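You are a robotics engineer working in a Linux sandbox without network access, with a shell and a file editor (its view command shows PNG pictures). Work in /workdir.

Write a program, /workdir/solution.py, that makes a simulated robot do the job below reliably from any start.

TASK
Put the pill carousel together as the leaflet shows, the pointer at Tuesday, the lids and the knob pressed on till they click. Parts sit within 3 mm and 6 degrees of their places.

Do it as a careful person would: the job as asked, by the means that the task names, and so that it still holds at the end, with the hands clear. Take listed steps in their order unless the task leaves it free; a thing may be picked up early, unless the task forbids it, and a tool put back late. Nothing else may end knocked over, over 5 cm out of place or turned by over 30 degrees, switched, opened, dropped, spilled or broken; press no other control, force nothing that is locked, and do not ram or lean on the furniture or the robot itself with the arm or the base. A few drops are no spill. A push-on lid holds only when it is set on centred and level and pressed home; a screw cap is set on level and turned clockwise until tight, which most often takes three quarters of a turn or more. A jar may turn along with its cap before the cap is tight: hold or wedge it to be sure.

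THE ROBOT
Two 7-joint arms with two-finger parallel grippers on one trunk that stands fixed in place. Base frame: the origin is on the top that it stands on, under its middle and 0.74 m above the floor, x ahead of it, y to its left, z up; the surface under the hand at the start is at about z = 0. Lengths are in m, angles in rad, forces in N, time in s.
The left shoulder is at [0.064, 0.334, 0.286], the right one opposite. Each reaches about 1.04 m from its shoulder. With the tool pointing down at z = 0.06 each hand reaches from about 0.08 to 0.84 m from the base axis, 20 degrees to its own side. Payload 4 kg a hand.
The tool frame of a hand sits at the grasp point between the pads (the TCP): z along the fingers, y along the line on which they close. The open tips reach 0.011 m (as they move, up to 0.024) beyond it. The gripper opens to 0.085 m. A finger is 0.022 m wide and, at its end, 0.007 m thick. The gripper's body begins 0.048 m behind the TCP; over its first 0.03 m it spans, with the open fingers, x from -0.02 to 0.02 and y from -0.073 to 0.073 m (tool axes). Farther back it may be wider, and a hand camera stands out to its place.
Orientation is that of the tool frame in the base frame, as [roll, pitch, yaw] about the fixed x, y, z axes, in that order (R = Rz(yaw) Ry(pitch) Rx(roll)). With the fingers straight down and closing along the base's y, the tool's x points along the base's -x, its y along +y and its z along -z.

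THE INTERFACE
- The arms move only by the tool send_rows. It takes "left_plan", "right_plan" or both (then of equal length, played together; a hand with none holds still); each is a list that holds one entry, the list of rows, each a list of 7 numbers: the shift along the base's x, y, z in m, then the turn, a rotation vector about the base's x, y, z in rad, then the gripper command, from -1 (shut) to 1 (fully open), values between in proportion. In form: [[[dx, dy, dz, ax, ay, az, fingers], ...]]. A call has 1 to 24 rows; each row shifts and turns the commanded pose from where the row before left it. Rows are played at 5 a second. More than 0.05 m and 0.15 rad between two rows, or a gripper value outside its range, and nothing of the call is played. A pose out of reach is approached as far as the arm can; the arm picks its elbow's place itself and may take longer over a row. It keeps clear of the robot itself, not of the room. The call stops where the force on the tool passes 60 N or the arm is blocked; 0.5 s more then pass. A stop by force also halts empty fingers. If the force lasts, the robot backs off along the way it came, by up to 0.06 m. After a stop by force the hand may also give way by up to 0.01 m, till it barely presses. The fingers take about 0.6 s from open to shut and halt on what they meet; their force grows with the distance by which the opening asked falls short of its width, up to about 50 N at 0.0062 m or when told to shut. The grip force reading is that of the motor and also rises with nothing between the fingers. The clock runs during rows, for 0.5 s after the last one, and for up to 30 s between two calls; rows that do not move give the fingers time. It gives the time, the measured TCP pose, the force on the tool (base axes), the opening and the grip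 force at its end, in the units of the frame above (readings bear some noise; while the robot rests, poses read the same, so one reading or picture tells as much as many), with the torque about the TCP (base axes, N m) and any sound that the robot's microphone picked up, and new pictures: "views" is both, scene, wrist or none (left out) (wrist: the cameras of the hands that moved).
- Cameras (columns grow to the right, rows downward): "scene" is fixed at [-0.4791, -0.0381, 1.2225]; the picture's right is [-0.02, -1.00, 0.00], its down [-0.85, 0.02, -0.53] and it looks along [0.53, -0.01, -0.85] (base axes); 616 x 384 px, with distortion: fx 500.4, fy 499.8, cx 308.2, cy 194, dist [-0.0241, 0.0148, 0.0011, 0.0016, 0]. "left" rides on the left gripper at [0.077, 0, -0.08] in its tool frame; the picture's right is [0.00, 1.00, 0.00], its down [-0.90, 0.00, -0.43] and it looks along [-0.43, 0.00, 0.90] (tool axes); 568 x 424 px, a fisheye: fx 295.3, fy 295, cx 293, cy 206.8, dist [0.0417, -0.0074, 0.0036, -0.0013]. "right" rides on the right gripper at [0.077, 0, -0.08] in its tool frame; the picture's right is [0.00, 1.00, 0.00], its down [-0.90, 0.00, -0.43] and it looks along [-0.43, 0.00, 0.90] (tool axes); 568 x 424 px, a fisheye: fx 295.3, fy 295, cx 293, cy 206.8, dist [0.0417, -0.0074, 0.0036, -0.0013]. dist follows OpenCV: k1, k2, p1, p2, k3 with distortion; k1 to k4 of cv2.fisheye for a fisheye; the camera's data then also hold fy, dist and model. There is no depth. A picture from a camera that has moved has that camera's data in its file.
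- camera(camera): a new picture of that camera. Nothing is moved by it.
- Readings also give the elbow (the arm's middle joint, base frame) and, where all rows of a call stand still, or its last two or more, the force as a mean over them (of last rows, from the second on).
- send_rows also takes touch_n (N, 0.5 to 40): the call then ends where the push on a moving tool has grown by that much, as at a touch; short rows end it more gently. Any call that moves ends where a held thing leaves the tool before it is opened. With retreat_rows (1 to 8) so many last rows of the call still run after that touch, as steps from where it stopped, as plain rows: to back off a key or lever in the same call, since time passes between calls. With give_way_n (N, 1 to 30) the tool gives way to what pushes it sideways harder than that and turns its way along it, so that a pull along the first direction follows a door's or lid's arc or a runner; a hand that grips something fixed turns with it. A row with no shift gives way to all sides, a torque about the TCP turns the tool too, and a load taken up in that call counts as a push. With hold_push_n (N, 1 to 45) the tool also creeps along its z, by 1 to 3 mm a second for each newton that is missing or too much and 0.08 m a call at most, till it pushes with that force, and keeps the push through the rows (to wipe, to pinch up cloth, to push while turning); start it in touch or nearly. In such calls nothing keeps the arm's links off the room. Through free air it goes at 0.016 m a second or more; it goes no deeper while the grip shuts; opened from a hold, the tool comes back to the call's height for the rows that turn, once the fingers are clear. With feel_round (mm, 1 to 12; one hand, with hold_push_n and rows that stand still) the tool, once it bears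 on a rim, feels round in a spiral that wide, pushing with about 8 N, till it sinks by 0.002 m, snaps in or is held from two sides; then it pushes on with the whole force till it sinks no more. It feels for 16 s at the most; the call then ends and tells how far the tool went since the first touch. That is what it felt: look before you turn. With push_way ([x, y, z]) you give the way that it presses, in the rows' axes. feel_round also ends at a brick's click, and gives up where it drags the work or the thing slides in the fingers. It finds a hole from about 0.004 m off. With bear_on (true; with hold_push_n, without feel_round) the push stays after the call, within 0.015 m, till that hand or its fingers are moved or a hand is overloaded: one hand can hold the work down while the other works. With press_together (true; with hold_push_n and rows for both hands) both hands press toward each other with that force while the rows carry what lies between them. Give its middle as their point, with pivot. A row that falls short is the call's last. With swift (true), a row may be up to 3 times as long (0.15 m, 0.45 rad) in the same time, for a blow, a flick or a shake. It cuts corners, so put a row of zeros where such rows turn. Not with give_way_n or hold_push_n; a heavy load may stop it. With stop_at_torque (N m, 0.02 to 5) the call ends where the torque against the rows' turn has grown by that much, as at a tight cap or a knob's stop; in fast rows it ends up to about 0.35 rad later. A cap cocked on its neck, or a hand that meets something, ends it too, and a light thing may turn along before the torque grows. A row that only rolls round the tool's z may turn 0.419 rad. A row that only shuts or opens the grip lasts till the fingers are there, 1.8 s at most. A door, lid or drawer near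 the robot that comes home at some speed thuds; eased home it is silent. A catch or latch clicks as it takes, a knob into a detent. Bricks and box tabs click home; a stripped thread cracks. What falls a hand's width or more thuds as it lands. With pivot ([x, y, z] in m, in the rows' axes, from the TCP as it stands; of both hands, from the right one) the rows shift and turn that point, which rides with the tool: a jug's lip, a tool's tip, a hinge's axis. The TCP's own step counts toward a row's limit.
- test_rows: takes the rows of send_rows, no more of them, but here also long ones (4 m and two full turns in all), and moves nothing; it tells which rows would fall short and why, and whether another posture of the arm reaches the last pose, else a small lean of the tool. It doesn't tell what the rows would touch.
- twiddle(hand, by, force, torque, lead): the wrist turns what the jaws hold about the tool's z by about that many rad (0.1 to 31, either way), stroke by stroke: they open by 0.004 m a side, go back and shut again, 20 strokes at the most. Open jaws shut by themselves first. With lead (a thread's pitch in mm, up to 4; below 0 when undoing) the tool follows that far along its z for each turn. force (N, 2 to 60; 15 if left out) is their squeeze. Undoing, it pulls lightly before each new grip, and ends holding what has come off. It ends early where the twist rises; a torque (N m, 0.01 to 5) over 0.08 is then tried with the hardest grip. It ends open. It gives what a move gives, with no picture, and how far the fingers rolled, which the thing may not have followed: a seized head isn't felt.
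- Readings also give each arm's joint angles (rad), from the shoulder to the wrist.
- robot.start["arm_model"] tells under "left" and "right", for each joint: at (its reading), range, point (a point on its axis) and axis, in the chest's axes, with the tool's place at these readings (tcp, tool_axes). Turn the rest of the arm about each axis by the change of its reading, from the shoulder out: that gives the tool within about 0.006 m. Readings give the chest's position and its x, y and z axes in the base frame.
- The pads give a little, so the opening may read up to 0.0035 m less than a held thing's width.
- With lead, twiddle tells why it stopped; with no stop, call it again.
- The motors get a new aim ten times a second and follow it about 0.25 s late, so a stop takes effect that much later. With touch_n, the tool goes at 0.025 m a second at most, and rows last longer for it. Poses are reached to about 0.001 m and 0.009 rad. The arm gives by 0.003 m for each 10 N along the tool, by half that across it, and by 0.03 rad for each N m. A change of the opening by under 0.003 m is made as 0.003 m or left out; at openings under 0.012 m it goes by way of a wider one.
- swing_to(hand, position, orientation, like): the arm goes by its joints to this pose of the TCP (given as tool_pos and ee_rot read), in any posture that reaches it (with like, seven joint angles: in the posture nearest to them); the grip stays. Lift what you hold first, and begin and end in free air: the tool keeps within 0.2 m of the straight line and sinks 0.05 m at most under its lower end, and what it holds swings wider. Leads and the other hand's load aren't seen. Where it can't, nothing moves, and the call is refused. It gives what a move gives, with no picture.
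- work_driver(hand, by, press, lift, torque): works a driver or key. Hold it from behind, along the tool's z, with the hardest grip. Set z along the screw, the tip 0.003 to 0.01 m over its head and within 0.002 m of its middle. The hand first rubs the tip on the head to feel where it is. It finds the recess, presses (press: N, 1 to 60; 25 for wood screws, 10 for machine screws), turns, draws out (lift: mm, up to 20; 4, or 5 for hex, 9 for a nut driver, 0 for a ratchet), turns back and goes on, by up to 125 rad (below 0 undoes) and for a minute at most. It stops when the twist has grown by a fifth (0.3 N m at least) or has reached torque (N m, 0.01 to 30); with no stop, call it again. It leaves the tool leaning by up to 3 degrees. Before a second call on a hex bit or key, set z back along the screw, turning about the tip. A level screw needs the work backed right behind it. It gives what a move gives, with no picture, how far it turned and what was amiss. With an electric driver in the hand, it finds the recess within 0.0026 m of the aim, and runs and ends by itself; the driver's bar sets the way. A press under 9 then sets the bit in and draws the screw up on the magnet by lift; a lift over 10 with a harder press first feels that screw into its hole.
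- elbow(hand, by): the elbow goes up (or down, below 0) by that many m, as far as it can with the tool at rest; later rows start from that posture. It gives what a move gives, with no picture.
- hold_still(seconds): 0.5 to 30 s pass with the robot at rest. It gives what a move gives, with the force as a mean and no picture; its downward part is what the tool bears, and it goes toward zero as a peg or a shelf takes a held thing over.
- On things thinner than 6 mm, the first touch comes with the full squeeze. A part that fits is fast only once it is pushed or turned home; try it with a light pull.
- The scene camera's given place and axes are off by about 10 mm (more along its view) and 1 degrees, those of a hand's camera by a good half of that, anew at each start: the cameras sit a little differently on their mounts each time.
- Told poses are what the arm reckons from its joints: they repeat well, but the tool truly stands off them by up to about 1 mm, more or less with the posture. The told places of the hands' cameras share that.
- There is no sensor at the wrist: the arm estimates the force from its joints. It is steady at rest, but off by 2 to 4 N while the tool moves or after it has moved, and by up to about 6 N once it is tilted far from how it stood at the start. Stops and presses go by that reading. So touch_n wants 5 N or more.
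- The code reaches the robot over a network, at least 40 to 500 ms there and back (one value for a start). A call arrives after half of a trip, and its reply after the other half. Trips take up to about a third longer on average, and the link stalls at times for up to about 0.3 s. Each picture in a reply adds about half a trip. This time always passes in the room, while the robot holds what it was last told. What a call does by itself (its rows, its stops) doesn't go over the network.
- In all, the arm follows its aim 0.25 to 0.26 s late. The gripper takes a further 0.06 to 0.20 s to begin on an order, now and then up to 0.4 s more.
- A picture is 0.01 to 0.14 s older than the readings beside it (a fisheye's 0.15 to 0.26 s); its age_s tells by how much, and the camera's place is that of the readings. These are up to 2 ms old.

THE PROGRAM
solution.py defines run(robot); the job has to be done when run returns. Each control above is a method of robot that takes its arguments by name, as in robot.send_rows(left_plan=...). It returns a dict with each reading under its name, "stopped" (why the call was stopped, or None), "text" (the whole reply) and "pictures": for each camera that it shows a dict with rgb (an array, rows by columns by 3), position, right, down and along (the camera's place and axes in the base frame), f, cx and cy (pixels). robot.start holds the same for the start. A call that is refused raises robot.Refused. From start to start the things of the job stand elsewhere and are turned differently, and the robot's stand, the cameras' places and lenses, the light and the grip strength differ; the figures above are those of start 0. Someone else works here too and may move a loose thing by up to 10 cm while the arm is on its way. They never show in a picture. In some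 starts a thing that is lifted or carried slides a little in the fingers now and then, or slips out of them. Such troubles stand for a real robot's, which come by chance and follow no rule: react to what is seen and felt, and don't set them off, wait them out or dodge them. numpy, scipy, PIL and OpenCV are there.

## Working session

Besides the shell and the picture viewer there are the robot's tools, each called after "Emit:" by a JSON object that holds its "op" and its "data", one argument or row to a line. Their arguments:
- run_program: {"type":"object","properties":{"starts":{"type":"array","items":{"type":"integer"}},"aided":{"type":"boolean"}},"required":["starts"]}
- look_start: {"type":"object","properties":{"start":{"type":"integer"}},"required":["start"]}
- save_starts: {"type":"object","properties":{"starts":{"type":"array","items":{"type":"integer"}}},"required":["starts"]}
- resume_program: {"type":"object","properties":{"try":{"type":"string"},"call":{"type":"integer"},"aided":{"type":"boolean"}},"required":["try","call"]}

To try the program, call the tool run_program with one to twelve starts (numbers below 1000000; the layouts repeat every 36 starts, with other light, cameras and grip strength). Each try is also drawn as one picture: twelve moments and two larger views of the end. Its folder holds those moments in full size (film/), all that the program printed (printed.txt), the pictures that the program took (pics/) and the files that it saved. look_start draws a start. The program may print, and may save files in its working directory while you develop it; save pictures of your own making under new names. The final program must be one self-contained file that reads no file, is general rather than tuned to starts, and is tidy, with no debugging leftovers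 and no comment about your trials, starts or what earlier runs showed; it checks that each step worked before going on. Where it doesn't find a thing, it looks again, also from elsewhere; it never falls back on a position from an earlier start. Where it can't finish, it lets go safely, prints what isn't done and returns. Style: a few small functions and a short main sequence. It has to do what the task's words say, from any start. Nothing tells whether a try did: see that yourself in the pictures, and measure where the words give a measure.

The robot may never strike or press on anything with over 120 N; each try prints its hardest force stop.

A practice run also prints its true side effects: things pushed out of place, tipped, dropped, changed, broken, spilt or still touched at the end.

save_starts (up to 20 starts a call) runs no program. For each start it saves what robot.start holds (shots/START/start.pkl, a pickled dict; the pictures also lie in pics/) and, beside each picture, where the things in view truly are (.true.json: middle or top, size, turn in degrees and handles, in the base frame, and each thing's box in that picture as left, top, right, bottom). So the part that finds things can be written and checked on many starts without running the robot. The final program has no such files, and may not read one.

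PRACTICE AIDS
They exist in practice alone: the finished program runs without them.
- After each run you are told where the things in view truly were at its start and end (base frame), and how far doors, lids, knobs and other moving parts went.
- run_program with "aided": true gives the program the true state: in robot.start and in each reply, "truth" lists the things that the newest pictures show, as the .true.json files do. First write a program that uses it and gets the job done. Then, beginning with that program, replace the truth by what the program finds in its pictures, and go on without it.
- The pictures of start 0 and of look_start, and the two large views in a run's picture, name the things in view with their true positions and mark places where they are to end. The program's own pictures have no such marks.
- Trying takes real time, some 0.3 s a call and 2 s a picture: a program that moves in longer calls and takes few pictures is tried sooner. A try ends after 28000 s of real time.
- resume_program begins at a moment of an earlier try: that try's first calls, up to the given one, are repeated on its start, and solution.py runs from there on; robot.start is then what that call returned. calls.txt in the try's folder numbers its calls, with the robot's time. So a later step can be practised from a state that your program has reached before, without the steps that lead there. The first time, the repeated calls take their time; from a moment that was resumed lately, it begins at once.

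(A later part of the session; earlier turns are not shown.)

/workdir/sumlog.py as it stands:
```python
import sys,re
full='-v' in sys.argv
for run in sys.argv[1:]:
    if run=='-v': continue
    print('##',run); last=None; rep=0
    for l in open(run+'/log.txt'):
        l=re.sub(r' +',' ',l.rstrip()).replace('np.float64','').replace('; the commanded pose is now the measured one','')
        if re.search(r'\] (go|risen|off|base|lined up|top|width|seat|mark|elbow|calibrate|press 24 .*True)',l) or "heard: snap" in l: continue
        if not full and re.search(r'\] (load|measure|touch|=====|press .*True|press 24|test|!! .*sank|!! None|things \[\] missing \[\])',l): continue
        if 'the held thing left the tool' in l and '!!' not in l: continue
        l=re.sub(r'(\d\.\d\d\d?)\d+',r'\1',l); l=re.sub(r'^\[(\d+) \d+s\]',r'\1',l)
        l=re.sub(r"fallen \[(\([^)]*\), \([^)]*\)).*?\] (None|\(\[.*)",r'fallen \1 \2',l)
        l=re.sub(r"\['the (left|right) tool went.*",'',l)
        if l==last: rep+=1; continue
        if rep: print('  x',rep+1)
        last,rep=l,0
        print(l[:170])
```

Emit:
{"op": "run_program", "data": {
  "starts": [36,37,38,39,40,41,42,43,44,45,46,47],
  "aided": true
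}}

```text
start 36: the program ran to its end; ended at 937 s after 552 calls; force stops 0; side effects: none; picture: runs/024_start36/film.png
truly, at the start (base frame, m): carousel base middle [0.245, -0.128, 0.04], turned 37.0 degrees; red pill pot middle [0.184, 0.295, 0.021], turned 140.0 degrees; orange pill pot middle [0.01, -0.201, 0.021], turned 167.0 degrees; yellow pill pot middle [-0.094, -0.016, 0.021], turned 45.0 degrees; green pill pot middle [0.213, 0.118, 0.021], turned -120.0 degrees; blue pill pot middle [0.119, 0.235, 0.021], turned -94.0 degrees; purple pill pot middle [0.178, 0.2, 0.021], turned 148.0 degrees; pink pill pot middle [0.056, 0.097, 0.021], turned 32.0 degrees; grey column middle [0.154, 0.066, 0.023], turned 88.0 degrees; black pointer middle [0.696, -0.306, 0.005], turned 102.0 degrees; red lid middle [0.392, -0.44, 0.006], turned 129.0 degrees; orange lid middle [0.477, -0.204, 0.006], turned -49.0 degrees; yellow lid middle [0.394, -0.262, 0.006], turned 37.0 degrees; green lid middle [0.588, -0.359, 0.006], turned 5.0 degrees; blue lid middle [0.16, -0.311, 0.006], turned 58.0 degrees; purple lid middle [0.575, -0.209, 0.006], turned -45.0 degrees
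truly, at the end (base frame, m): carousel base middle [0.246, -0.128, 0.04], turned 37.0 degrees; red pill pot middle [0.288, -0.077, 0.037], turned -100.0 degrees; orange pill pot middle [0.312, -0.129, 0.037], turned -164.0 degrees; yellow pill pot middle [0.286, -0.181, 0.037], turned 29.0 degrees; green pill pot middle [0.229, -0.192, 0.037], turned -136.0 degrees; blue pill pot middle [0.185, -0.156, 0.037], turned 12.0 degrees; purple pill pot middle [0.187, -0.098, 0.037], turned 134.0 degrees; pink pill pot middle [0.233, -0.063, 0.037], turned -25.0 degrees; grey column middle [0.246, -0.128, 0.039], turned 59.0 degrees; black pointer middle [0.256, -0.141, 0.067], turned 38.0 degrees; red lid middle [0.288, -0.077, 0.056], turned -126.0 degrees; orange lid middle [0.312, -0.129, 0.056], turned -34.0 degrees; yellow lid middle [0.286, -0.181, 0.056], turned -8.0 degrees; green lid middle [0.229, -0.192, 0.056], turned 170.0 degrees; blue lid middle [0.185, -0.156, 0.056], turned 133.0 degrees; purple lid middle [0.187, -0.098, 0.056], turned -135.0 degrees
real 949 cpu 29

start 37: the program ran to its end; ended at 735 s after 528 calls; force stops 0; side effects: none; picture: runs/024_start37/film.png
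truly, at the start (base frame, m): carousel base middle [0.234, 0.041, 0.04], turned -124.0 degrees; red pill pot middle [0.462, 0.137, 0.021], turned -93.0 degrees; orange pill pot middle [0.099, 0.243, 0.021], turned -28.0 degrees; yellow pill pot middle [0.196, 0.286, 0.021], turned 163.0 degrees; green pill pot middle [0.285, 0.236, 0.021], turned 67.0 degrees; blue pill pot middle [0.404, 0.418, 0.021], turned 74.0 degrees; purple pill pot middle [0.477, 0.357, 0.021], turned 22.0 degrees; pink pill pot middle [0.152, 0.376, 0.021], turned 77.0 degrees; grey column middle [0.375, 0.225, 0.023], turned -116.0 degrees; black pointer middle [0.483, -0.277, 0.005], turned 104.0 degrees; red lid middle [0.18, -0.266, 0.006], turned -179.0 degrees; orange lid middle [0.449, -0.104, 0.006], turned -50.0 degrees; yellow lid middle [0.335, -0.179, 0.006], turned -80.0 degrees; green lid middle [0.374, -0.393, 0.006], turned 140.0 degrees; blue lid middle [0.205, -0.16, 0.006], turned -92.0 degrees; purple lid middle [0.406, -0.252, 0.006], turned -87.0 degrees
truly, at the end (base frame, m): carousel base middle [0.234, 0.041, 0.04], turned -124.0 degrees; red pill pot middle [0.21, -0.021, 0.037], turned -152.0 degrees; orange pill pot middle [0.172, 0.021, 0.037], turned 61.0 degrees; yellow pill pot middle [0.18, 0.078, 0.037], turned 133.0 degrees; green pill pot middle [0.23, 0.106, 0.037], turned 66.0 degrees; blue pill pot middle [0.283, 0.086, 0.037], turned 10.0 degrees; purple pill pot middle [0.3, 0.031, 0.037], turned -54.0 degrees; pink pill pot middle [0.267, -0.016, 0.037], turned -12.0 degrees; grey column middle [0.234, 0.04, 0.039], turned -165.0 degrees; black pointer middle [0.221, 0.05, 0.067], turned -124.0 degrees; red lid middle [0.21, -0.021, 0.056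], turned -149.0 degrees; orange lid middle [0.172, 0.021, 0.056], turned 39.0 degrees; yellow lid middle [0.18, 0.078, 0.056], turned -35.0 degrees; green lid middle [0.23, 0.106, 0.056], turned -162.0 degrees; blue lid middle [0.283, 0.086, 0.056], turned -105.0 degrees; purple lid middle [0.3, 0.031, 0.056], turned -44.0 degrees
real 802 cpu 29

start 38: the program ran to its end; ended at 815 s after 548 calls; force stops 0; side effects: none; picture: runs/024_start38/film.png
truly, at the start (base frame, m): carousel base middle [0.283, 0.036, 0.04], turned -97.0 degrees; red pill pot middle [0.111, 0.097, 0.021], turned 145.0 degrees; orange pill pot middle [0.438, 0.206, 0.021], turned -58.0 degrees; yellow pill pot middle [0.598, 0.283, 0.021], turned 80.0 degrees; green pill pot middle [0.479, 0.412, 0.021], turned -33.0 degrees; blue pill pot middle [0.459, 0.042, 0.021], turned 86.0 degrees; purple pill pot middle [0.294, 0.426, 0.021], turned -158.0 degrees; pink pill pot middle [0.083, 0.218, 0.021], turned 99.0 degrees; grey column middle [0.291, 0.253, 0.023], turned -160.0 degrees; black pointer middle [0.485, -0.339, 0.005], turned -139.0 degrees; red lid middle [0.131, -0.169, 0.006], turned -82.0 degrees; orange lid middle [0.459, -0.141, 0.006], turned 130.0 degrees; yellow lid middle [0.29, -0.204, 0.006], turned -69.0 degrees; green lid middle [0.467, -0.232, 0.006], turned 112.0 degrees; blue lid middle [0.217, -0.132, 0.006], turned -161.0 degrees; purple lid middle [0.272, -0.29, 0.006], turned -159.0 degrees
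truly, at the end (base frame, m): carousel base middle [0.283, 0.036, 0.04], turned -97.0 degrees; red pill pot middle [0.29, -0.029, 0.037], turned 175.0 degrees; orange pill pot middle [0.236, -0.01, 0.037], turned -58.0 degrees; green pill pot middle [0.25, 0.092, 0.037], turned -108.0 degrees; blue pill pot middle [0.307, 0.098, 0.037], turned 87.0 degrees; purple pill pot middle [0.346, 0.056, 0.037], turned 67.0 degrees; pink pill pot middle [0.339, 0.0, 0.037], turned 144.0 degrees; grey column middle [0.284, 0.036, 0.039], turned -175.0 degrees; black pointer middle [0.268, 0.038, 0.067], turned -99.0 degrees; red lid middle [0.29, -0.029, 0.056], turned -21.0 degrees; orange lid middle [0.236, -0.01, 0.056], turned 160.0 degrees; yellow lid middle [0.218, 0.045, 0.057], turned -23.0 degrees; green lid middle [0.25, 0.092, 0.056], turned 173.0 degrees; blue lid middle [0.307, 0.098, 0.056], turned -131.0 degrees; purple lid middle [0.346, 0.056, 0.056], turned -84.0 degrees; pink lid middle [0.339, 0.0, 0.056], turned 89.0 degrees
real 842 cpu 26

start 39: the program ran to its end; ended at 873 s after 482 calls; force stops 0; side effects: none; picture: runs/024_start39/film.png
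truly, at the start (base frame, m): carousel base middle [0.236, 0.017, 0.04], turned -94.0 degrees; red pill pot middle [0.217, 0.401, 0.021], turned 25.0 degrees; orange pill pot middle [0.374, 0.469, 0.021], turned -44.0 degrees; yellow pill pot middle [0.041, 0.237, 0.021], turned -147.0 degrees; green pill pot middle [0.383, 0.187, 0.021], turned -89.0 degrees; blue pill pot middle [0.178, 0.181, 0.021], turned -135.0 degrees; purple pill pot middle [0.476, 0.349, 0.021], turned -88.0 degrees; pink pill pot middle [0.314, 0.191, 0.021], turned -128.0 degrees; grey column middle [0.209, 0.262, 0.023], turned -19.0 degrees; black pointer middle [0.466, -0.287, 0.005], turned 143.0 degrees; red lid middle [0.194, -0.279, 0.006], turned -3.0 degrees; orange lid middle [0.391, -0.153, 0.006], turned -148.0 degrees; yellow lid middle [0.244, -0.164, 0.006], turned 18.0 degrees; green lid middle [0.399, -0.365, 0.006], turned 106.0 degrees; blue lid middle [0.117, -0.176, 0.006], turned 91.0 degrees; purple lid middle [0.363, -0.27, 0.006], turned 91.0 degrees
truly, at the end (base frame, m): carousel base middle [0.236, 0.017, 0.04], turned -94.0 degrees; red pill pot middle [0.247, -0.049, 0.037], turned -65.0 degrees; orange pill pot middle [0.192, -0.032, 0.037], turned -179.0 degrees; yellow pill pot middle [0.17, 0.021, 0.037], turned 93.0 degrees; green pill pot middle [0.199, 0.071, 0.037], turned -74.0 degrees; blue pill pot middle [0.256, 0.08, 0.037], turned -105.0 degrees; purple pill pot middle [0.297, 0.041, 0.037], turned -162.0 degrees; pink pill pot middle [0.294, -0.015, 0.037], turned 173.0 degrees; grey column middle [0.236, 0.017, 0.039], turned -35.0 degrees; black pointer middle [0.221, 0.018, 0.067], turned -93.0 degrees; red lid middle [0.247, -0.049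, 0.056], turned 44.0 degrees; orange lid middle [0.192, -0.032, 0.056], turned -133.0 degrees; yellow lid middle [0.17, 0.021, 0.056], turned 18.0 degrees; green lid middle [0.199, 0.071, 0.056], turned -134.0 degrees; blue lid middle [0.256, 0.08, 0.056], turned 91.0 degrees; purple lid middle [0.297, 0.041, 0.056], turned 121.0 degrees
real 907 cpu 23

start 40: the program ran to its end; ended at 702 s after 536 calls; force stops 0; side effects: none; picture: runs/024_start40/film.png
truly, at the start (base frame, m): carousel base middle [0.275, 0.135, 0.04], turned -87.0 degrees; red pill pot middle [0.237, 0.323, 0.021], turned 166.0 degrees; orange pill pot middle [0.207, 0.525, 0.021], turned 153.0 degrees; yellow pill pot middle [0.365, 0.404, 0.021], turned 155.0 degrees; green pill pot middle [0.103, 0.171, 0.021], turned 105.0 degrees; blue pill pot middle [0.431, 0.469, 0.021], turned 99.0 degrees; purple pill pot middle [0.163, 0.38, 0.021], turned -168.0 degrees; pink pill pot middle [0.364, 0.509, 0.021], turned -40.0 degrees; grey column middle [0.294, 0.345, 0.023], turned -46.0 degrees; black pointer middle [0.467, -0.244, 0.005], turned 13.0 degrees; red lid middle [0.085, -0.105, 0.006], turned 156.0 degrees; orange lid middle [0.316, -0.1, 0.006], turned -17.0 degrees; yellow lid middle [0.339, -0.027, 0.006], turned -14.0 degrees; green lid middle [0.325, -0.302, 0.006], turned 176.0 degrees; blue lid middle [0.2, -0.035, 0.006], turned 12.0 degrees; purple lid middle [0.426, -0.138, 0.006], turned -33.0 degrees
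truly, at the end (base frame, m): carousel base middle [0.275, 0.135, 0.04], turned -88.0 degrees; red pill pot middle [0.292, 0.071, 0.037], turned 120.0 degrees; orange pill pot middle [0.236, 0.082, 0.037], turned 48.0 degrees; yellow pill pot middle [0.209, 0.132, 0.037], turned 111.0 degrees; green pill pot middle [0.232, 0.184, 0.037], turned 90.0 degrees; blue pill pot middle [0.288, 0.2, 0.037], turned 70.0 degrees; purple pill pot middle [0.334, 0.165, 0.037], turned 118.0 degrees; pink pill pot middle [0.336, 0.108, 0.037], turned -161.0 degrees; grey column middle [0.275, 0.134, 0.039], turned -89.0 degrees; black pointer middle [0.259, 0.134, 0.067], turned -88.0 degrees; red lid middle [0.292, 0.071, 0.056], turned -129.0 degrees; orange lid middle [0.236, 0.082, 0.056], turned 73.0 degrees; yellow lid middle [0.209, 0.132, 0.056], turned 61.0 degrees; green lid middle [0.232, 0.184, 0.056], turned -93.0 degrees; blue lid middle [0.288, 0.2, 0.056], turned -18.0 degrees; purple lid middle [0.334, 0.165, 0.056], turned 27.0 degrees
real 739 cpu 25

start 41: the program ran to its end; ended at 731 s after 503 calls; force stops 0; side effects: none; picture: runs/024_start41/film.png
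truly, at the start (base frame, m): carousel base middle [0.3, 0.02, 0.04], turned -90.0 degrees; red pill pot middle [0.092, 0.185, 0.021], turned 152.0 degrees; orange pill pot middle [0.359, 0.347, 0.021], turned 162.0 degrees; yellow pill pot middle [0.456, 0.099, 0.021], turned -159.0 degrees; green pill pot middle [0.402, 0.178, 0.021], turned 161.0 degrees; blue pill pot middle [0.244, 0.295, 0.021], turned -79.0 degrees; purple pill pot middle [0.311, 0.269, 0.021], turned -45.0 degrees; pink pill pot middle [0.173, 0.248, 0.021], turned -149.0 degrees; grey column middle [0.337, 0.169, 0.023], turned -33.0 degrees; black pointer middle [0.453, -0.382, 0.005], turned -159.0 degrees; red lid middle [0.242, -0.31, 0.006], turned 101.0 degrees; orange lid middle [0.417, -0.199, 0.006], turned 19.0 degrees; yellow lid middle [0.313, -0.155, 0.006], turned 139.0 degrees; green lid middle [0.464, -0.281, 0.006], turned -169.0 degrees; blue lid middle [0.227, -0.148, 0.006], turned 34.0 degrees; purple lid middle [0.353, -0.271, 0.006], turned -77.0 degrees
truly, at the end (base frame, m): carousel base middle [0.3, 0.021, 0.04], turned -90.0 degrees; red pill pot middle [0.314, -0.044, 0.037], turned 108.0 degrees; orange pill pot middle [0.259, -0.031, 0.037], turned 133.0 degrees; yellow pill pot middle [0.234, 0.021, 0.037], turned -158.0 degrees; green pill pot middle [0.259, 0.072, 0.037], turned 177.0 degrees; blue pill pot middle [0.316, 0.085, 0.037], turned -92.0 degrees; purple pill pot middle [0.36, 0.049, 0.037], turned -151.0 degrees; pink pill pot middle [0.36, -0.009, 0.037], turned -74.0 degrees; grey column middle [0.3, 0.02, 0.039], turned -36.0 degrees; black pointer middle [0.285, 0.021, 0.067], turned -92.0 degrees; red lid middle [0.314, -0.044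, 0.056], turned 116.0 degrees; orange lid middle [0.259, -0.031, 0.056], turned 109.0 degrees; yellow lid middle [0.234, 0.021, 0.056], turned -146.0 degrees; green lid middle [0.259, 0.072, 0.056], turned -62.0 degrees; blue lid middle [0.316, 0.085, 0.056], turned 16.0 degrees; purple lid middle [0.36, 0.049, 0.056], turned -32.0 degrees
real 782 cpu 23

start 42: the program ran to its end; ended at 820 s after 537 calls; force stops 0; side effects: none; picture: runs/024_start42/film.png
truly, at the start (base frame, m): carousel base middle [0.251, -0.054, 0.04], turned -99.0 degrees; red pill pot middle [0.41, 0.295, 0.021], turned -151.0 degrees; orange pill pot middle [0.097, 0.143, 0.021], turned -175.0 degrees; yellow pill pot middle [0.444, -0.057, 0.021], turned 34.0 degrees; green pill pot middle [0.409, 0.175, 0.021], turned -144.0 degrees; blue pill pot middle [0.331, 0.342, 0.021], turned 15.0 degrees; purple pill pot middle [0.281, 0.161, 0.021], turned 102.0 degrees; pink pill pot middle [0.426, 0.048, 0.021], turned -30.0 degrees; grey column middle [0.24, 0.272, 0.023], turned 109.0 degrees; black pointer middle [0.538, -0.325, 0.005], turned -165.0 degrees; red lid middle [0.279, -0.288, 0.006], turned 19.0 degrees; orange lid middle [0.435, -0.227, 0.006], turned 44.0 degrees; yellow lid middle [0.325, -0.22, 0.006], turned -90.0 degrees; green lid middle [0.454, -0.394, 0.006], turned -180.0 degrees; blue lid middle [0.155, -0.282, 0.006], turned 50.0 degrees; purple lid middle [0.365, -0.326, 0.006], turned 16.0 degrees
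truly, at the end (base frame, m): carousel base middle [0.251, -0.054, 0.04], turned -99.0 degrees; red pill pot middle [0.255, -0.119, 0.037], turned -8.0 degrees; orange pill pot middle [0.203, -0.099, 0.037], turned 155.0 degrees; yellow pill pot middle [0.185, -0.044, 0.037], turned -10.0 degrees; green pill pot middle [0.218, 0.003, 0.037], turned -144.0 degrees; blue pill pot middle [0.275, 0.008, 0.037], turned -45.0 degrees; purple pill pot middle [0.315, -0.035, 0.037], turned -3.0 degrees; pink pill pot middle [0.305, -0.091, 0.037], turned -64.0 degrees; grey column middle [0.251, -0.054, 0.039], turned 95.0 degrees; black pointer middle [0.236, -0.051, 0.067], turned -100.0 degrees; red lid middle [0.255, -0.119, 0.056], turned -11.0 degrees; orange lid middle [0.203, -0.099, 0.056], turned 105.0 degrees; yellow lid middle [0.185, -0.044, 0.056], turned -45.0 degrees; green lid middle [0.218, 0.003, 0.056], turned -144.0 degrees; blue lid middle [0.275, 0.008, 0.056], turned -24.0 degrees; purple lid middle [0.315, -0.035, 0.056], turned 45.0 degrees
real 850 cpu 37

start 43: the program ran to its end; ended at 854 s after 552 calls; force stops 0; side effects: none; picture: runs/024_start43/film.png
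truly, at the start (base frame, m): carousel base middle [0.225, 0.04, 0.04], turned 72.0 degrees; red pill pot middle [0.442, 0.334, 0.021], turned 92.0 degrees; orange pill pot middle [0.367, 0.476, 0.021], turned -104.0 degrees; yellow pill pot middle [0.218, 0.398, 0.021], turned -156.0 degrees; green pill pot middle [0.408, 0.051, 0.021], turned -110.0 degrees; blue pill pot middle [0.373, 0.356, 0.021], turned 117.0 degrees; purple pill pot middle [0.414, 0.158, 0.021], turned 161.0 degrees; pink pill pot middle [0.343, 0.265, 0.021], turned -177.0 degrees; grey column middle [0.144, 0.244, 0.023], turned -33.0 degrees; black pointer middle [0.401, -0.363, 0.005], turned 152.0 degrees; red lid middle [0.091, -0.228, 0.006], turned -124.0 degrees; orange lid middle [0.439, -0.232, 0.006], turned -8.0 degrees; yellow lid middle [0.322, -0.208, 0.006], turned -92.0 degrees; green lid middle [0.318, -0.363, 0.006], turned 161.0 degrees; blue lid middle [0.195, -0.162, 0.006], turned -151.0 degrees; purple lid middle [0.317, -0.291, 0.006], turned -104.0 degrees
truly, at the end (base frame, m): carousel base middle [0.225, 0.04, 0.04], turned 72.0 degrees; red pill pot middle [0.231, 0.105, 0.037], turned 91.0 degrees; orange pill pot middle [0.28, 0.076, 0.037], turned -149.0 degrees; green pill pot middle [0.248, -0.021, 0.037], turned -77.0 degrees; blue pill pot middle [0.192, -0.017, 0.037], turned 147.0 degrees; purple pill pot middle [0.16, 0.03, 0.037], turned 117.0 degrees; pink pill pot middle [0.177, 0.085, 0.037], turned 108.0 degrees; grey column middle [0.225, 0.04, 0.039], turned -48.0 degrees; black pointer middle [0.24, 0.035, 0.067], turned 72.0 degrees; red lid middle [0.231, 0.105, 0.056], turned -168.0 degrees; orange lid middle [0.28, 0.076, 0.056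], turned 82.0 degrees; yellow lid middle [0.288, 0.02, 0.056], turned -1.0 degrees; green lid middle [0.248, -0.021, 0.057], turned -93.0 degrees; blue lid middle [0.192, -0.017, 0.056], turned -137.0 degrees; purple lid middle [0.16, 0.03, 0.056], turned -178.0 degrees; pink lid middle [0.177, 0.085, 0.056], turned -42.0 degrees
real 878 cpu 44

start 44: the program ran to its end; ended at 811 s after 545 calls; force stops 0; side effects: none; picture: runs/024_start44/film.png
truly, at the start (base frame, m): carousel base middle [0.212, -0.01, 0.04], turned 87.0 degrees; red pill pot middle [0.437, 0.141, 0.021], turned -43.0 degrees; orange pill pot middle [0.403, 0.384, 0.021], turned -63.0 degrees; yellow pill pot middle [0.387, 0.292, 0.021], turned -16.0 degrees; green pill pot middle [0.061, 0.157, 0.021], turned -74.0 degrees; blue pill pot middle [0.371, -0.093, 0.021], turned 71.0 degrees; purple pill pot middle [0.244, 0.174, 0.021], turned -172.0 degrees; pink pill pot middle [0.494, 0.256, 0.021], turned -168.0 degrees; grey column middle [0.395, 0.208, 0.023], turned 69.0 degrees; black pointer middle [0.484, -0.384, 0.005], turned -130.0 degrees; red lid middle [0.144, -0.19, 0.006], turned -95.0 degrees; orange lid middle [0.467, -0.211, 0.006], turned 95.0 degrees; yellow lid middle [0.364, -0.204, 0.006], turned 76.0 degrees; green lid middle [0.238, -0.434, 0.006], turned -52.0 degrees; blue lid middle [0.257, -0.185, 0.006], turned -98.0 degrees; purple lid middle [0.437, -0.297, 0.006], turned -105.0 degrees
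truly, at the end (base frame, m): carousel base middle [0.212, -0.01, 0.04], turned 87.0 degrees; red pill pot middle [0.2, 0.055, 0.037], turned -73.0 degrees; orange pill pot middle [0.256, 0.039, 0.037], turned -169.0 degrees; yellow pill pot middle [0.278, -0.013, 0.037], turned -62.0 degrees; blue pill pot middle [0.195, -0.074, 0.037], turned 71.0 degrees; purple pill pot middle [0.151, -0.035, 0.037], turned -112.0 degrees; pink pill pot middle [0.154, 0.021, 0.037], turned 131.0 degrees; grey column middle [0.212, -0.01, 0.039], turned 25.0 degrees; black pointer middle [0.228, -0.011, 0.067], turned 87.0 degrees; red lid middle [0.2, 0.055, 0.056], turned -80.0 degrees; orange lid middle [0.256, 0.039, 0.056], turned 155.0 degrees; yellow lid middle [0.278, -0.013, 0.056], turned 121.0 degrees; green lid middle [0.25, -0.063, 0.056], turned 38.0 degrees; blue lid middle [0.195, -0.074, 0.056], turned -98.0 degrees; purple lid middle [0.151, -0.035, 0.056], turned -15.0 degrees; pink lid middle [0.154, 0.021, 0.056], turned 34.0 degrees
real 858 cpu 27

start 45: the program ran to its end; ended at 923 s after 533 calls; force stops 0; side effects: none; picture: runs/024_start45/film.png
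truly, at the start (base frame, m): carousel base middle [0.339, 0.034, 0.04], turned 175.0 degrees; red pill pot middle [0.436, 0.332, 0.021], turned -88.0 degrees; orange pill pot middle [0.397, 0.407, 0.021], turned 78.0 degrees; yellow pill pot middle [0.332, 0.33, 0.021], turned 66.0 degrees; green pill pot middle [0.147, 0.289, 0.021], turned -87.0 degrees; blue pill pot middle [0.163, 0.069, 0.021], turned 130.0 degrees; purple pill pot middle [0.231, 0.279, 0.021], turned -35.0 degrees; pink pill pot middle [0.251, 0.37, 0.021], turned -178.0 degrees; grey column middle [0.364, 0.222, 0.023], turned -171.0 degrees; black pointer middle [0.382, -0.331, 0.005], turned 93.0 degrees; red lid middle [0.242, -0.252, 0.006], turned -96.0 degrees; orange lid middle [0.473, -0.234, 0.006], turned -31.0 degrees; yellow lid middle [0.273, -0.175, 0.006], turned -97.0 degrees; green lid middle [0.441, -0.397, 0.006], turned -96.0 degrees; blue lid middle [0.121, -0.097, 0.006], turned -75.0 degrees; purple lid middle [0.378, -0.222, 0.006], turned -81.0 degrees
truly, at the end (base frame, m): carousel base middle [0.339, 0.034, 0.04], turned 175.0 degrees; red pill pot middle [0.273, 0.025, 0.037], turned -103.0 degrees; orange pill pot middle [0.291, 0.079, 0.037], turned 17.0 degrees; yellow pill pot middle [0.344, 0.1, 0.037], turned -39.0 degrees; green pill pot middle [0.393, 0.07, 0.037], turned -95.0 degrees; blue pill pot middle [0.402, 0.013, 0.037], turned 101.0 degrees; purple pill pot middle [0.362, -0.028, 0.037], turned 29.0 degrees; pink pill pot middle [0.305, -0.023, 0.037], turned 122.0 degrees; grey column middle [0.338, 0.033, 0.039], turned 158.0 degrees; black pointer middle [0.34, 0.05, 0.067], turned 175.0 degrees; red lid middle [0.273, 0.025, 0.056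], turned -96.0 degrees; orange lid middle [0.291, 0.079, 0.056], turned -76.0 degrees; yellow lid middle [0.344, 0.1, 0.056], turned -49.0 degrees; green lid middle [0.393, 0.07, 0.056], turned -22.0 degrees; blue lid middle [0.402, 0.013, 0.056], turned -75.0 degrees; purple lid middle [0.362, -0.028, 0.056], turned -52.0 degrees
real 949 cpu 36

start 46: the program ran to its end; ended at 787 s after 505 calls; force stops 0; side effects: none; picture: runs/024_start46/film.png
truly, at the start (base frame, m): carousel base middle [0.3, -0.08, 0.04], turned -90.0 degrees; red pill pot middle [0.288, 0.298, 0.021], turned -33.0 degrees; orange pill pot middle [0.32, 0.15, 0.021], turned 106.0 degrees; yellow pill pot middle [0.547, 0.307, 0.021], turned -33.0 degrees; green pill pot middle [0.372, 0.406, 0.021], turned -100.0 degrees; blue pill pot middle [0.464, -0.029, 0.021], turned -17.0 degrees; purple pill pot middle [0.074, 0.094, 0.021], turned -143.0 degrees; pink pill pot middle [0.1, -0.013, 0.021], turned -154.0 degrees; grey column middle [0.39, 0.139, 0.023], turned 137.0 degrees; black pointer middle [0.547, -0.492, 0.005], turned -11.0 degrees; red lid middle [0.225, -0.368, 0.006], turned -113.0 degrees; orange lid middle [0.448, -0.248, 0.006], turned -160.0 degrees; yellow lid middle [0.357, -0.257, 0.006], turned -103.0 degrees; green lid middle [0.375, -0.538, 0.006], turned 72.0 degrees; blue lid middle [0.144, -0.171, 0.006], turned -108.0 degrees; purple lid middle [0.338, -0.419, 0.006], turned -54.0 degrees
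truly, at the end (base frame, m): carousel base middle [0.3, -0.08, 0.04], turned -90.0 degrees; red pill pot middle [0.315, -0.144, 0.037], turned 163.0 degrees; orange pill pot middle [0.259, -0.131, 0.037], turned 45.0 degrees; yellow pill pot middle [0.233, -0.08, 0.037], turned -91.0 degrees; green pill pot middle [0.258, -0.028, 0.037], turned 170.0 degrees; blue pill pot middle [0.315, -0.016, 0.037], turned -17.0 degrees; purple pill pot middle [0.36, -0.051, 0.037], turned 143.0 degrees; pink pill pot middle [0.36, -0.108, 0.037], turned 68.0 degrees; grey column middle [0.3, -0.08, 0.039], turned 122.0 degrees; black pointer middle [0.284, -0.08, 0.067], turned -91.0 degrees; red lid middle [0.315, -0.144, 0.056], turned -68.0 degrees; orange lid middle [0.259, -0.131, 0.056], turned 171.0 degrees; yellow lid middle [0.233, -0.08, 0.056], turned -14.0 degrees; green lid middle [0.258, -0.028, 0.056], turned -143.0 degrees; blue lid middle [0.315, -0.016, 0.056], turned -124.0 degrees; purple lid middle [0.36, -0.051, 0.056], turned 67.0 degrees
real 815 cpu 25

start 47: the program ran to its end; ended at 943 s after 538 calls; force stops 0; side effects: none; picture: runs/024_start47/film.png
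truly, at the start (base frame, m): carousel base middle [0.298, 0.05, 0.04], turned -87.0 degrees; red pill pot middle [0.538, 0.293, 0.021], turned -87.0 degrees; orange pill pot middle [0.227, 0.228, 0.021], turned 174.0 degrees; yellow pill pot middle [0.495, 0.456, 0.021], turned -158.0 degrees; green pill pot middle [0.334, 0.342, 0.021], turned 29.0 degrees; blue pill pot middle [0.468, 0.174, 0.021], turned -21.0 degrees; purple pill pot middle [0.202, 0.347, 0.021], turned -147.0 degrees; pink pill pot middle [0.17, 0.239, 0.021], turned 92.0 degrees; grey column middle [0.438, 0.232, 0.023], turned 130.0 degrees; black pointer middle [0.478, -0.314, 0.005], turned 61.0 degrees; red lid middle [0.253, -0.244, 0.006], turned 87.0 degrees; orange lid middle [0.412, -0.177, 0.006], turned -157.0 degrees; yellow lid middle [0.332, -0.125, 0.006], turned -6.0 degrees; green lid middle [0.405, -0.394, 0.006], turned 29.0 degrees; blue lid middle [0.185, -0.117, 0.006], turned -134.0 degrees; purple lid middle [0.326, -0.189, 0.006], turned -97.0 degrees
truly, at the end (base frame, m): carousel base middle [0.298, 0.05, 0.04], turned -87.0 degrees; red pill pot middle [0.316, -0.014, 0.037], turned 139.0 degrees; orange pill pot middle [0.259, -0.004, 0.037], turned -95.0 degrees; yellow pill pot middle [0.232, 0.047, 0.037], turned -158.0 degrees; green pill pot middle [0.254, 0.1, 0.037], turned -16.0 degrees; blue pill pot middle [0.31, 0.115, 0.037], turned -82.0 degrees; purple pill pot middle [0.356, 0.081, 0.037], turned -178.0 degrees; pink pill pot middle [0.359, 0.024, 0.037], turned 76.0 degrees; grey column middle [0.298, 0.05, 0.039], turned 84.0 degrees; black pointer middle [0.282, 0.05, 0.067], turned -87.0 degrees; red lid middle [0.316, -0.014, 0.056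], turned 103.0 degrees; orange lid middle [0.259, -0.004, 0.056], turned -67.0 degrees; yellow lid middle [0.232, 0.047, 0.056], turned 25.0 degrees; green lid middle [0.254, 0.1, 0.056], turned 90.0 degrees; blue lid middle [0.31, 0.115, 0.056], turned -178.0 degrees; purple lid middle [0.356, 0.081, 0.056], turned -67.0 degrees
real 938 cpu 38
```

```bash
cd /workdir; python3 sumlog.py runs/024_start* | cut -c1-150; for d in runs/024_start*; do echo -n "$(grep -c 'heard: snap' $d/log.txt) "; done
```

```text
## runs/024_start36
93 things [('grey', 'column', [-0.08, 0.38], (0.4))] missing []
yellow pot: it has to be put down and taken anew
523 pointer [0.000 0. 0.028] 0.705 [0.49, 0.51, 0.52, 0.71, 0.71] ([0.25, -0.14, 0.06], [0.06, 0.07], 38.0, 0) ([0.24, -0.12, 0.04], [0.0, 0.08], 37.0
550 pointer [-0.000 -0. 0.044] 0.787 [0.53, 0.57, 0.76, 0.78, 0.79] ([0.25, -0.14, 0.06], [0.06, 0.07], 38.0, 0) ([0.24, -0.12, 0.04], [0.0, 0.08], 37
## runs/024_start37
yellow pot: it does not sit right
146 fallen (0.51, 7), (0.51, 173) ([0.17, 0.07, 0.03], [0.01, 0.05], 132.0, 0)
146 located 0.514 [0.178 0.076 0.035] [ 0. -0. 1.]
492 pointer [ 0.000 -0.000 0.003] 0.784 [0.54, 0.54, 0.55, 0.77, 0.78] ([0.22, 0.05, 0.06], [0.06, 0.07], -124.0, 0) ([0.23, 0.04, 0.04], [0.0, 0.08],
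525 pointer [0.001 0.000 0.021] 0.796 [0.54, 0.56, 0.65, 0.77, 0.8] ([0.22, 0.05, 0.06], [0.06, 0.07], -124.0, 0) ([0.23, 0.04, 0.04], [0.0, 0.08], -1
## runs/024_start38
orange lid: it has to be taken another way
495 pointer [ 0.000 -0.000 0.055] 0.8 [0.48, 0.48, 0.62, 0.8, 0.8] ([0.26, 0.03, 0.06], [0.06, 0.07], -94.0, 1) ([0.28, 0.03, 0.04], [0.0, 0.08], -97.
505 turned 0.02 [0.036 0.38 0.227 1.95 3. ] [-3. 3.6 -0.3]
510 pointer [ 0.000 -0.000 6.239] 0.789 [0.5, 0.5, 0.51, 0.76, 0.79] ([0.26, 0.03, 0.06], [0.06, 0.07], -99.0, 1) ([0.28, 0.03, 0.04], [0.0, 0.08], -9
545 pointer [ 0.00 0.000 -0.004] 0.843 [0.48, 0.56, 0.75, 0.78, 0.84] ([0.26, 0.03, 0.06], [0.06, 0.07], -99.0, 1) ([0.28, 0.03, 0.04], [0.0, 0.08], -
## runs/024_start39
445 pointer [0.000 0.000 0.01 ] 0.804 [0.5, 0.51, 0.78, 0.79, 0.8] ([0.22, 0.01, 0.06], [0.06, 0.07], -93.0, 0) ([0.23, 0.01, 0.04], [0.0, 0.08], -94.
479 pointer [ 0.00 -0.000 -0.003] 0.80 [0.56, 0.58, 0.79, 0.81, 0.81] ([0.22, 0.01, 0.06], [0.06, 0.07], -93.0, 0) ([0.23, 0.01, 0.04], [0.0, 0.08], -
## runs/024_start40
27 swing [ 3.03 -0.58 1.93 2.23 0.75 0.84 -1.60] [ 0.36 -0.08 0.05 1.76 0.00 1.45 -0.82] [0.03 0.346 0.70 ]
495 pointer [0.000 0.000 0.032] 0.726 [0.52, 0.53, 0.71, 0.71, 0.73] ([0.25, 0.13, 0.06], [0.06, 0.07], -88.0, 0) ([0.27, 0.13, 0.04], [0.0, 0.08], -8
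533 pointer [ 0.001 -0.000 0.002] 0.754 [0.53, 0.54, 0.59, 0.69, 0.75] ([0.25, 0.13, 0.06], [0.06, 0.07], -88.0, 0) ([0.27, 0.13, 0.04], [0.0, 0.08], 
## runs/024_start41
58 things [('grey', 'column', [-0.07, 0.28], (0.6))] missing []
463 pointer [ 0.000 0.000 -0.015] 0.854 [0.46, 0.48, 0.83, 0.85, 0.85] ([0.28, 0.02, 0.06], [0.06, 0.07], -92.0, 0) ([0.3, 0.02, 0.04], [0.0, 0.08], -
499 pointer [ 0.001 -0.000 -0.018] 0.815 [0.51, 0.57, 0.75, 0.8, 0.82] ([0.28, 0.02, 0.06], [0.06, 0.07], -92.0, 0) ([0.3, 0.02, 0.04], [0.0, 0.08], -
## runs/024_start42
3 swing [ 2.14 -0.28 1.93 1.67 0.26 1.36 2.89] [ 0.29 -0.08 -0.00 1.76 0.00 1.45 -1.99] [ 0.029 -0.344 0.704]
149 FELL ('pot', 'red') r 0.13 z 0.10
149 !! stopped in row 5 (left hand): the held thing left the tool []
165 fallen (0.83, 88), (0.83, 92) ([0.44, -0.06, 0.01], [-0.00, 0.04], -142.0, 90)
165 located 0.826 [ 0.444 -0.061 0.018] [ 0.605 -0.795 0.029]
195 fallen (0.65, 3), (0.65, 177) ([0.38, 0.17, 0.02], [0.0, 0.04], -53.0, 0)
195 located 0.65 [0.389 0.172 0.019] [ 0. -0. 1.]
pink lid: it is not where it was
498 pointer [ 0.000 -0.000 -0.013] 0.771 [0.46, 0.53, 0.54, 0.58, 0.77] ([0.23, -0.05, 0.06], [0.06, 0.07], -100.0, 0) ([0.25, -0.05, 0.04], [0.0, 0.0
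533 pointer [ 0.00 -0.00 -0.040] 0.816 [0.43, 0.47, 0.56, 0.57, 0.82] ([0.23, -0.05, 0.06], [0.06, 0.07], -100.0, 0) ([0.25, -0.05, 0.04], [0.0, 0.08]
## runs/024_start43
58 things [('black', 'pointer', [0.14, 0.28], (0.5))] missing []
109 FELL ('pot', 'yellow') r 0.06 z 0.10
109 !! stopped in row 7 (left hand): the held thing left the tool []
124 fallen (0.19, 4), (0.17, 168) ([0.48, 0.11, 0.01], [-0.00, 0.04], -179.0, 90)
124 located 0.185 [0.290 0.022 0.033] [-0. 0. -1.]
146 fallen (0.91, 90), (0.91, 90) ([0.48, 0.11, 0.01], [-0.00, 0.04], -179.0, 90)
146 located 0.908 [0.483 0.114 0.01 ] [ 0.022 -0.999 0.003]
185 fallen (0.75, 178), (0.74, 178) ([0.44, 0.05, 0.02], [0.0, 0.04], -46.0, 0)
185 located 0.750 [0.44 0.059 0.019] [ 0. -0. 1.]
503 pointer [-0.000 0.000 -0.060] 0.562 [0.52, 0.53, 0.54, 0.56, 0.56] ([0.24, 0.03, 0.06], [0.06, 0.07], 72.0, 0) ([0.22, 0.04, 0.04], [0.0, 0.08], 7
511 turned 0.023 [ 0.77 0.094 0.627 -6279.871 -4. ] [ 2.8 -1.9 1.6]
516 pointer [-0.000 -0.000 0.005] 0.611 [0.51, 0.53, 0.59, 0.61, 0.61] ([0.24, 0.03, 0.06], [0.06, 0.07], 72.0, 0) ([0.22, 0.04, 0.04], [0.0, 0.08], 7
549 pointer [-0.003 0.000 -0.021] 0.648 [0.51, 0.52, 0.58, 0.62, 0.65] ([0.24, 0.03, 0.06], [0.06, 0.07], 72.0, 0) ([0.22, 0.04, 0.04], [0.0, 0.08], 7
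## runs/024_start44
484 pointer [-0.000 -0.000 6.227] 0.627 [0.45, 0.45, 0.46, 0.6, 0.63] ([0.22, -0.01, 0.06], [0.06, 0.07], 88.0, 0) ([0.21, -0.01, 0.04], [0.0, 0.08], 
493 turned 0.02 [ 0.65 0.223 0.427 -6281.980 2. ] [ 3.4 -2. 0.1]
498 pointer [-0.001 0.000 -0.079] 0.648 [0.47, 0.48, 0.49, 0.62, 0.65] ([0.22, -0.01, 0.06], [0.06, 0.07], 86.0, 0) ([0.21, -0.01, 0.04], [0.0, 0.08],
509 turned 0.02 [ 0.466 0.142 0.027 -6281.899 4. ] [ 0. -0.5 -0.6]
514 pointer [-0.000 -0.000 -0.006] 0.781 [0.49, 0.5, 0.51, 0.78, 0.78] ([0.22, -0.01, 0.06], [0.06, 0.07], 87.0, 0) ([0.21, -0.01, 0.04], [0.0, 0.08],
541 pointer [-0.002 -0.000 6.263] 0.71 [0.44, 0.46, 0.5, 0.71, 0.72] ([0.22, -0.01, 0.06], [0.06, 0.07], 87.0, 0) ([0.21, -0.01, 0.04], [0.0, 0.08], 8
## runs/024_start45
105 FELL ('pot', 'green') r 0.06 z 0.10
105 !! stopped in row 15 (right hand): the held thing left the tool []
126 fallen (0.58, 8), (0.58, 172) ([0.39, 0.07, 0.03], [0.01, 0.05], -95.0, 0)
126 located 0.581 [0.394 0.07 0.034] [0. 0. 1.]
green lid: it is not where it was
  x 2
274 fallen (0.87, 1), (0.87, 178) ([0.44, -0.39, 0.00], [0.0, 0.01], -96.0, 0)
274 located 0.87 [ 0.440 -0.395 0.005] [0. 0. 1.]
495 pointer [-0.000 -0.000 -0.002] 0.726 [0.45, 0.47, 0.69, 0.71, 0.73] ([0.34, 0.05, 0.06], [0.06, 0.07], 175.0, 0) ([0.33, 0.03, 0.04], [0.0, 0.08],
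530 pointer [ 0.000 -0.000 0.009] 0.779 [0.56, 0.59, 0.59, 0.78, 0.78] ([0.34, 0.05, 0.06], [0.06, 0.07], 175.0, 0) ([0.33, 0.03, 0.04], [0.0, 0.08], 
## runs/024_start46
471 pointer [ 0.000 -0.000 6.267] 0.784 [0.48, 0.5, 0.72, 0.75, 0.78] ([0.28, -0.08, 0.06], [0.06, 0.07], -91.0, 0) ([0.3, -0.08, 0.04], [0.0, 0.08], 
502 pointer [ 0.00 -0.000 6.252] 0.8 [0.56, 0.57, 0.78, 0.8, 0.8] ([0.28, -0.08, 0.06], [0.06, 0.07], -91.0, 0) ([0.3, -0.08, 0.04], [0.0, 0.08], -90.
## runs/024_start47
grey column: the fingers missed it
93 fallen (0.85, 180), (0.85, 0) ([0.41, 0.30, 0.02], [0.0, 0.04], 129.0, 0)
93 located 0.85 [0.416 0.302 0.022] [0. 0. 1.]
107 fallen (0.89, 1), (0.89, 179) ([0.41, 0.30, 0.02], [0.0, 0.04], 129.0, 0)
107 located 0.89 [0.416 0.302 0.022] [0. 0. 1.]
501 pointer [0.000 0.000 0.007] 0.822 [0.45, 0.48, 0.8, 0.81, 0.82] ([0.28, 0.05, 0.06], [0.06, 0.07], -87.0, 0) ([0.29, 0.05, 0.04], [0.0, 0.08], -87
535 pointer [ 0.00 -0.000 -0.00 ] 0.742 [0.55, 0.57, 0.7, 0.74, 0.74] ([0.28, 0.05, 0.06], [0.06, 0.07], -87.0, 0) ([0.29, 0.05, 0.04], [0.0, 0.08], -
8 8 8 8 8 8 8 8 8 8 8 8 
```

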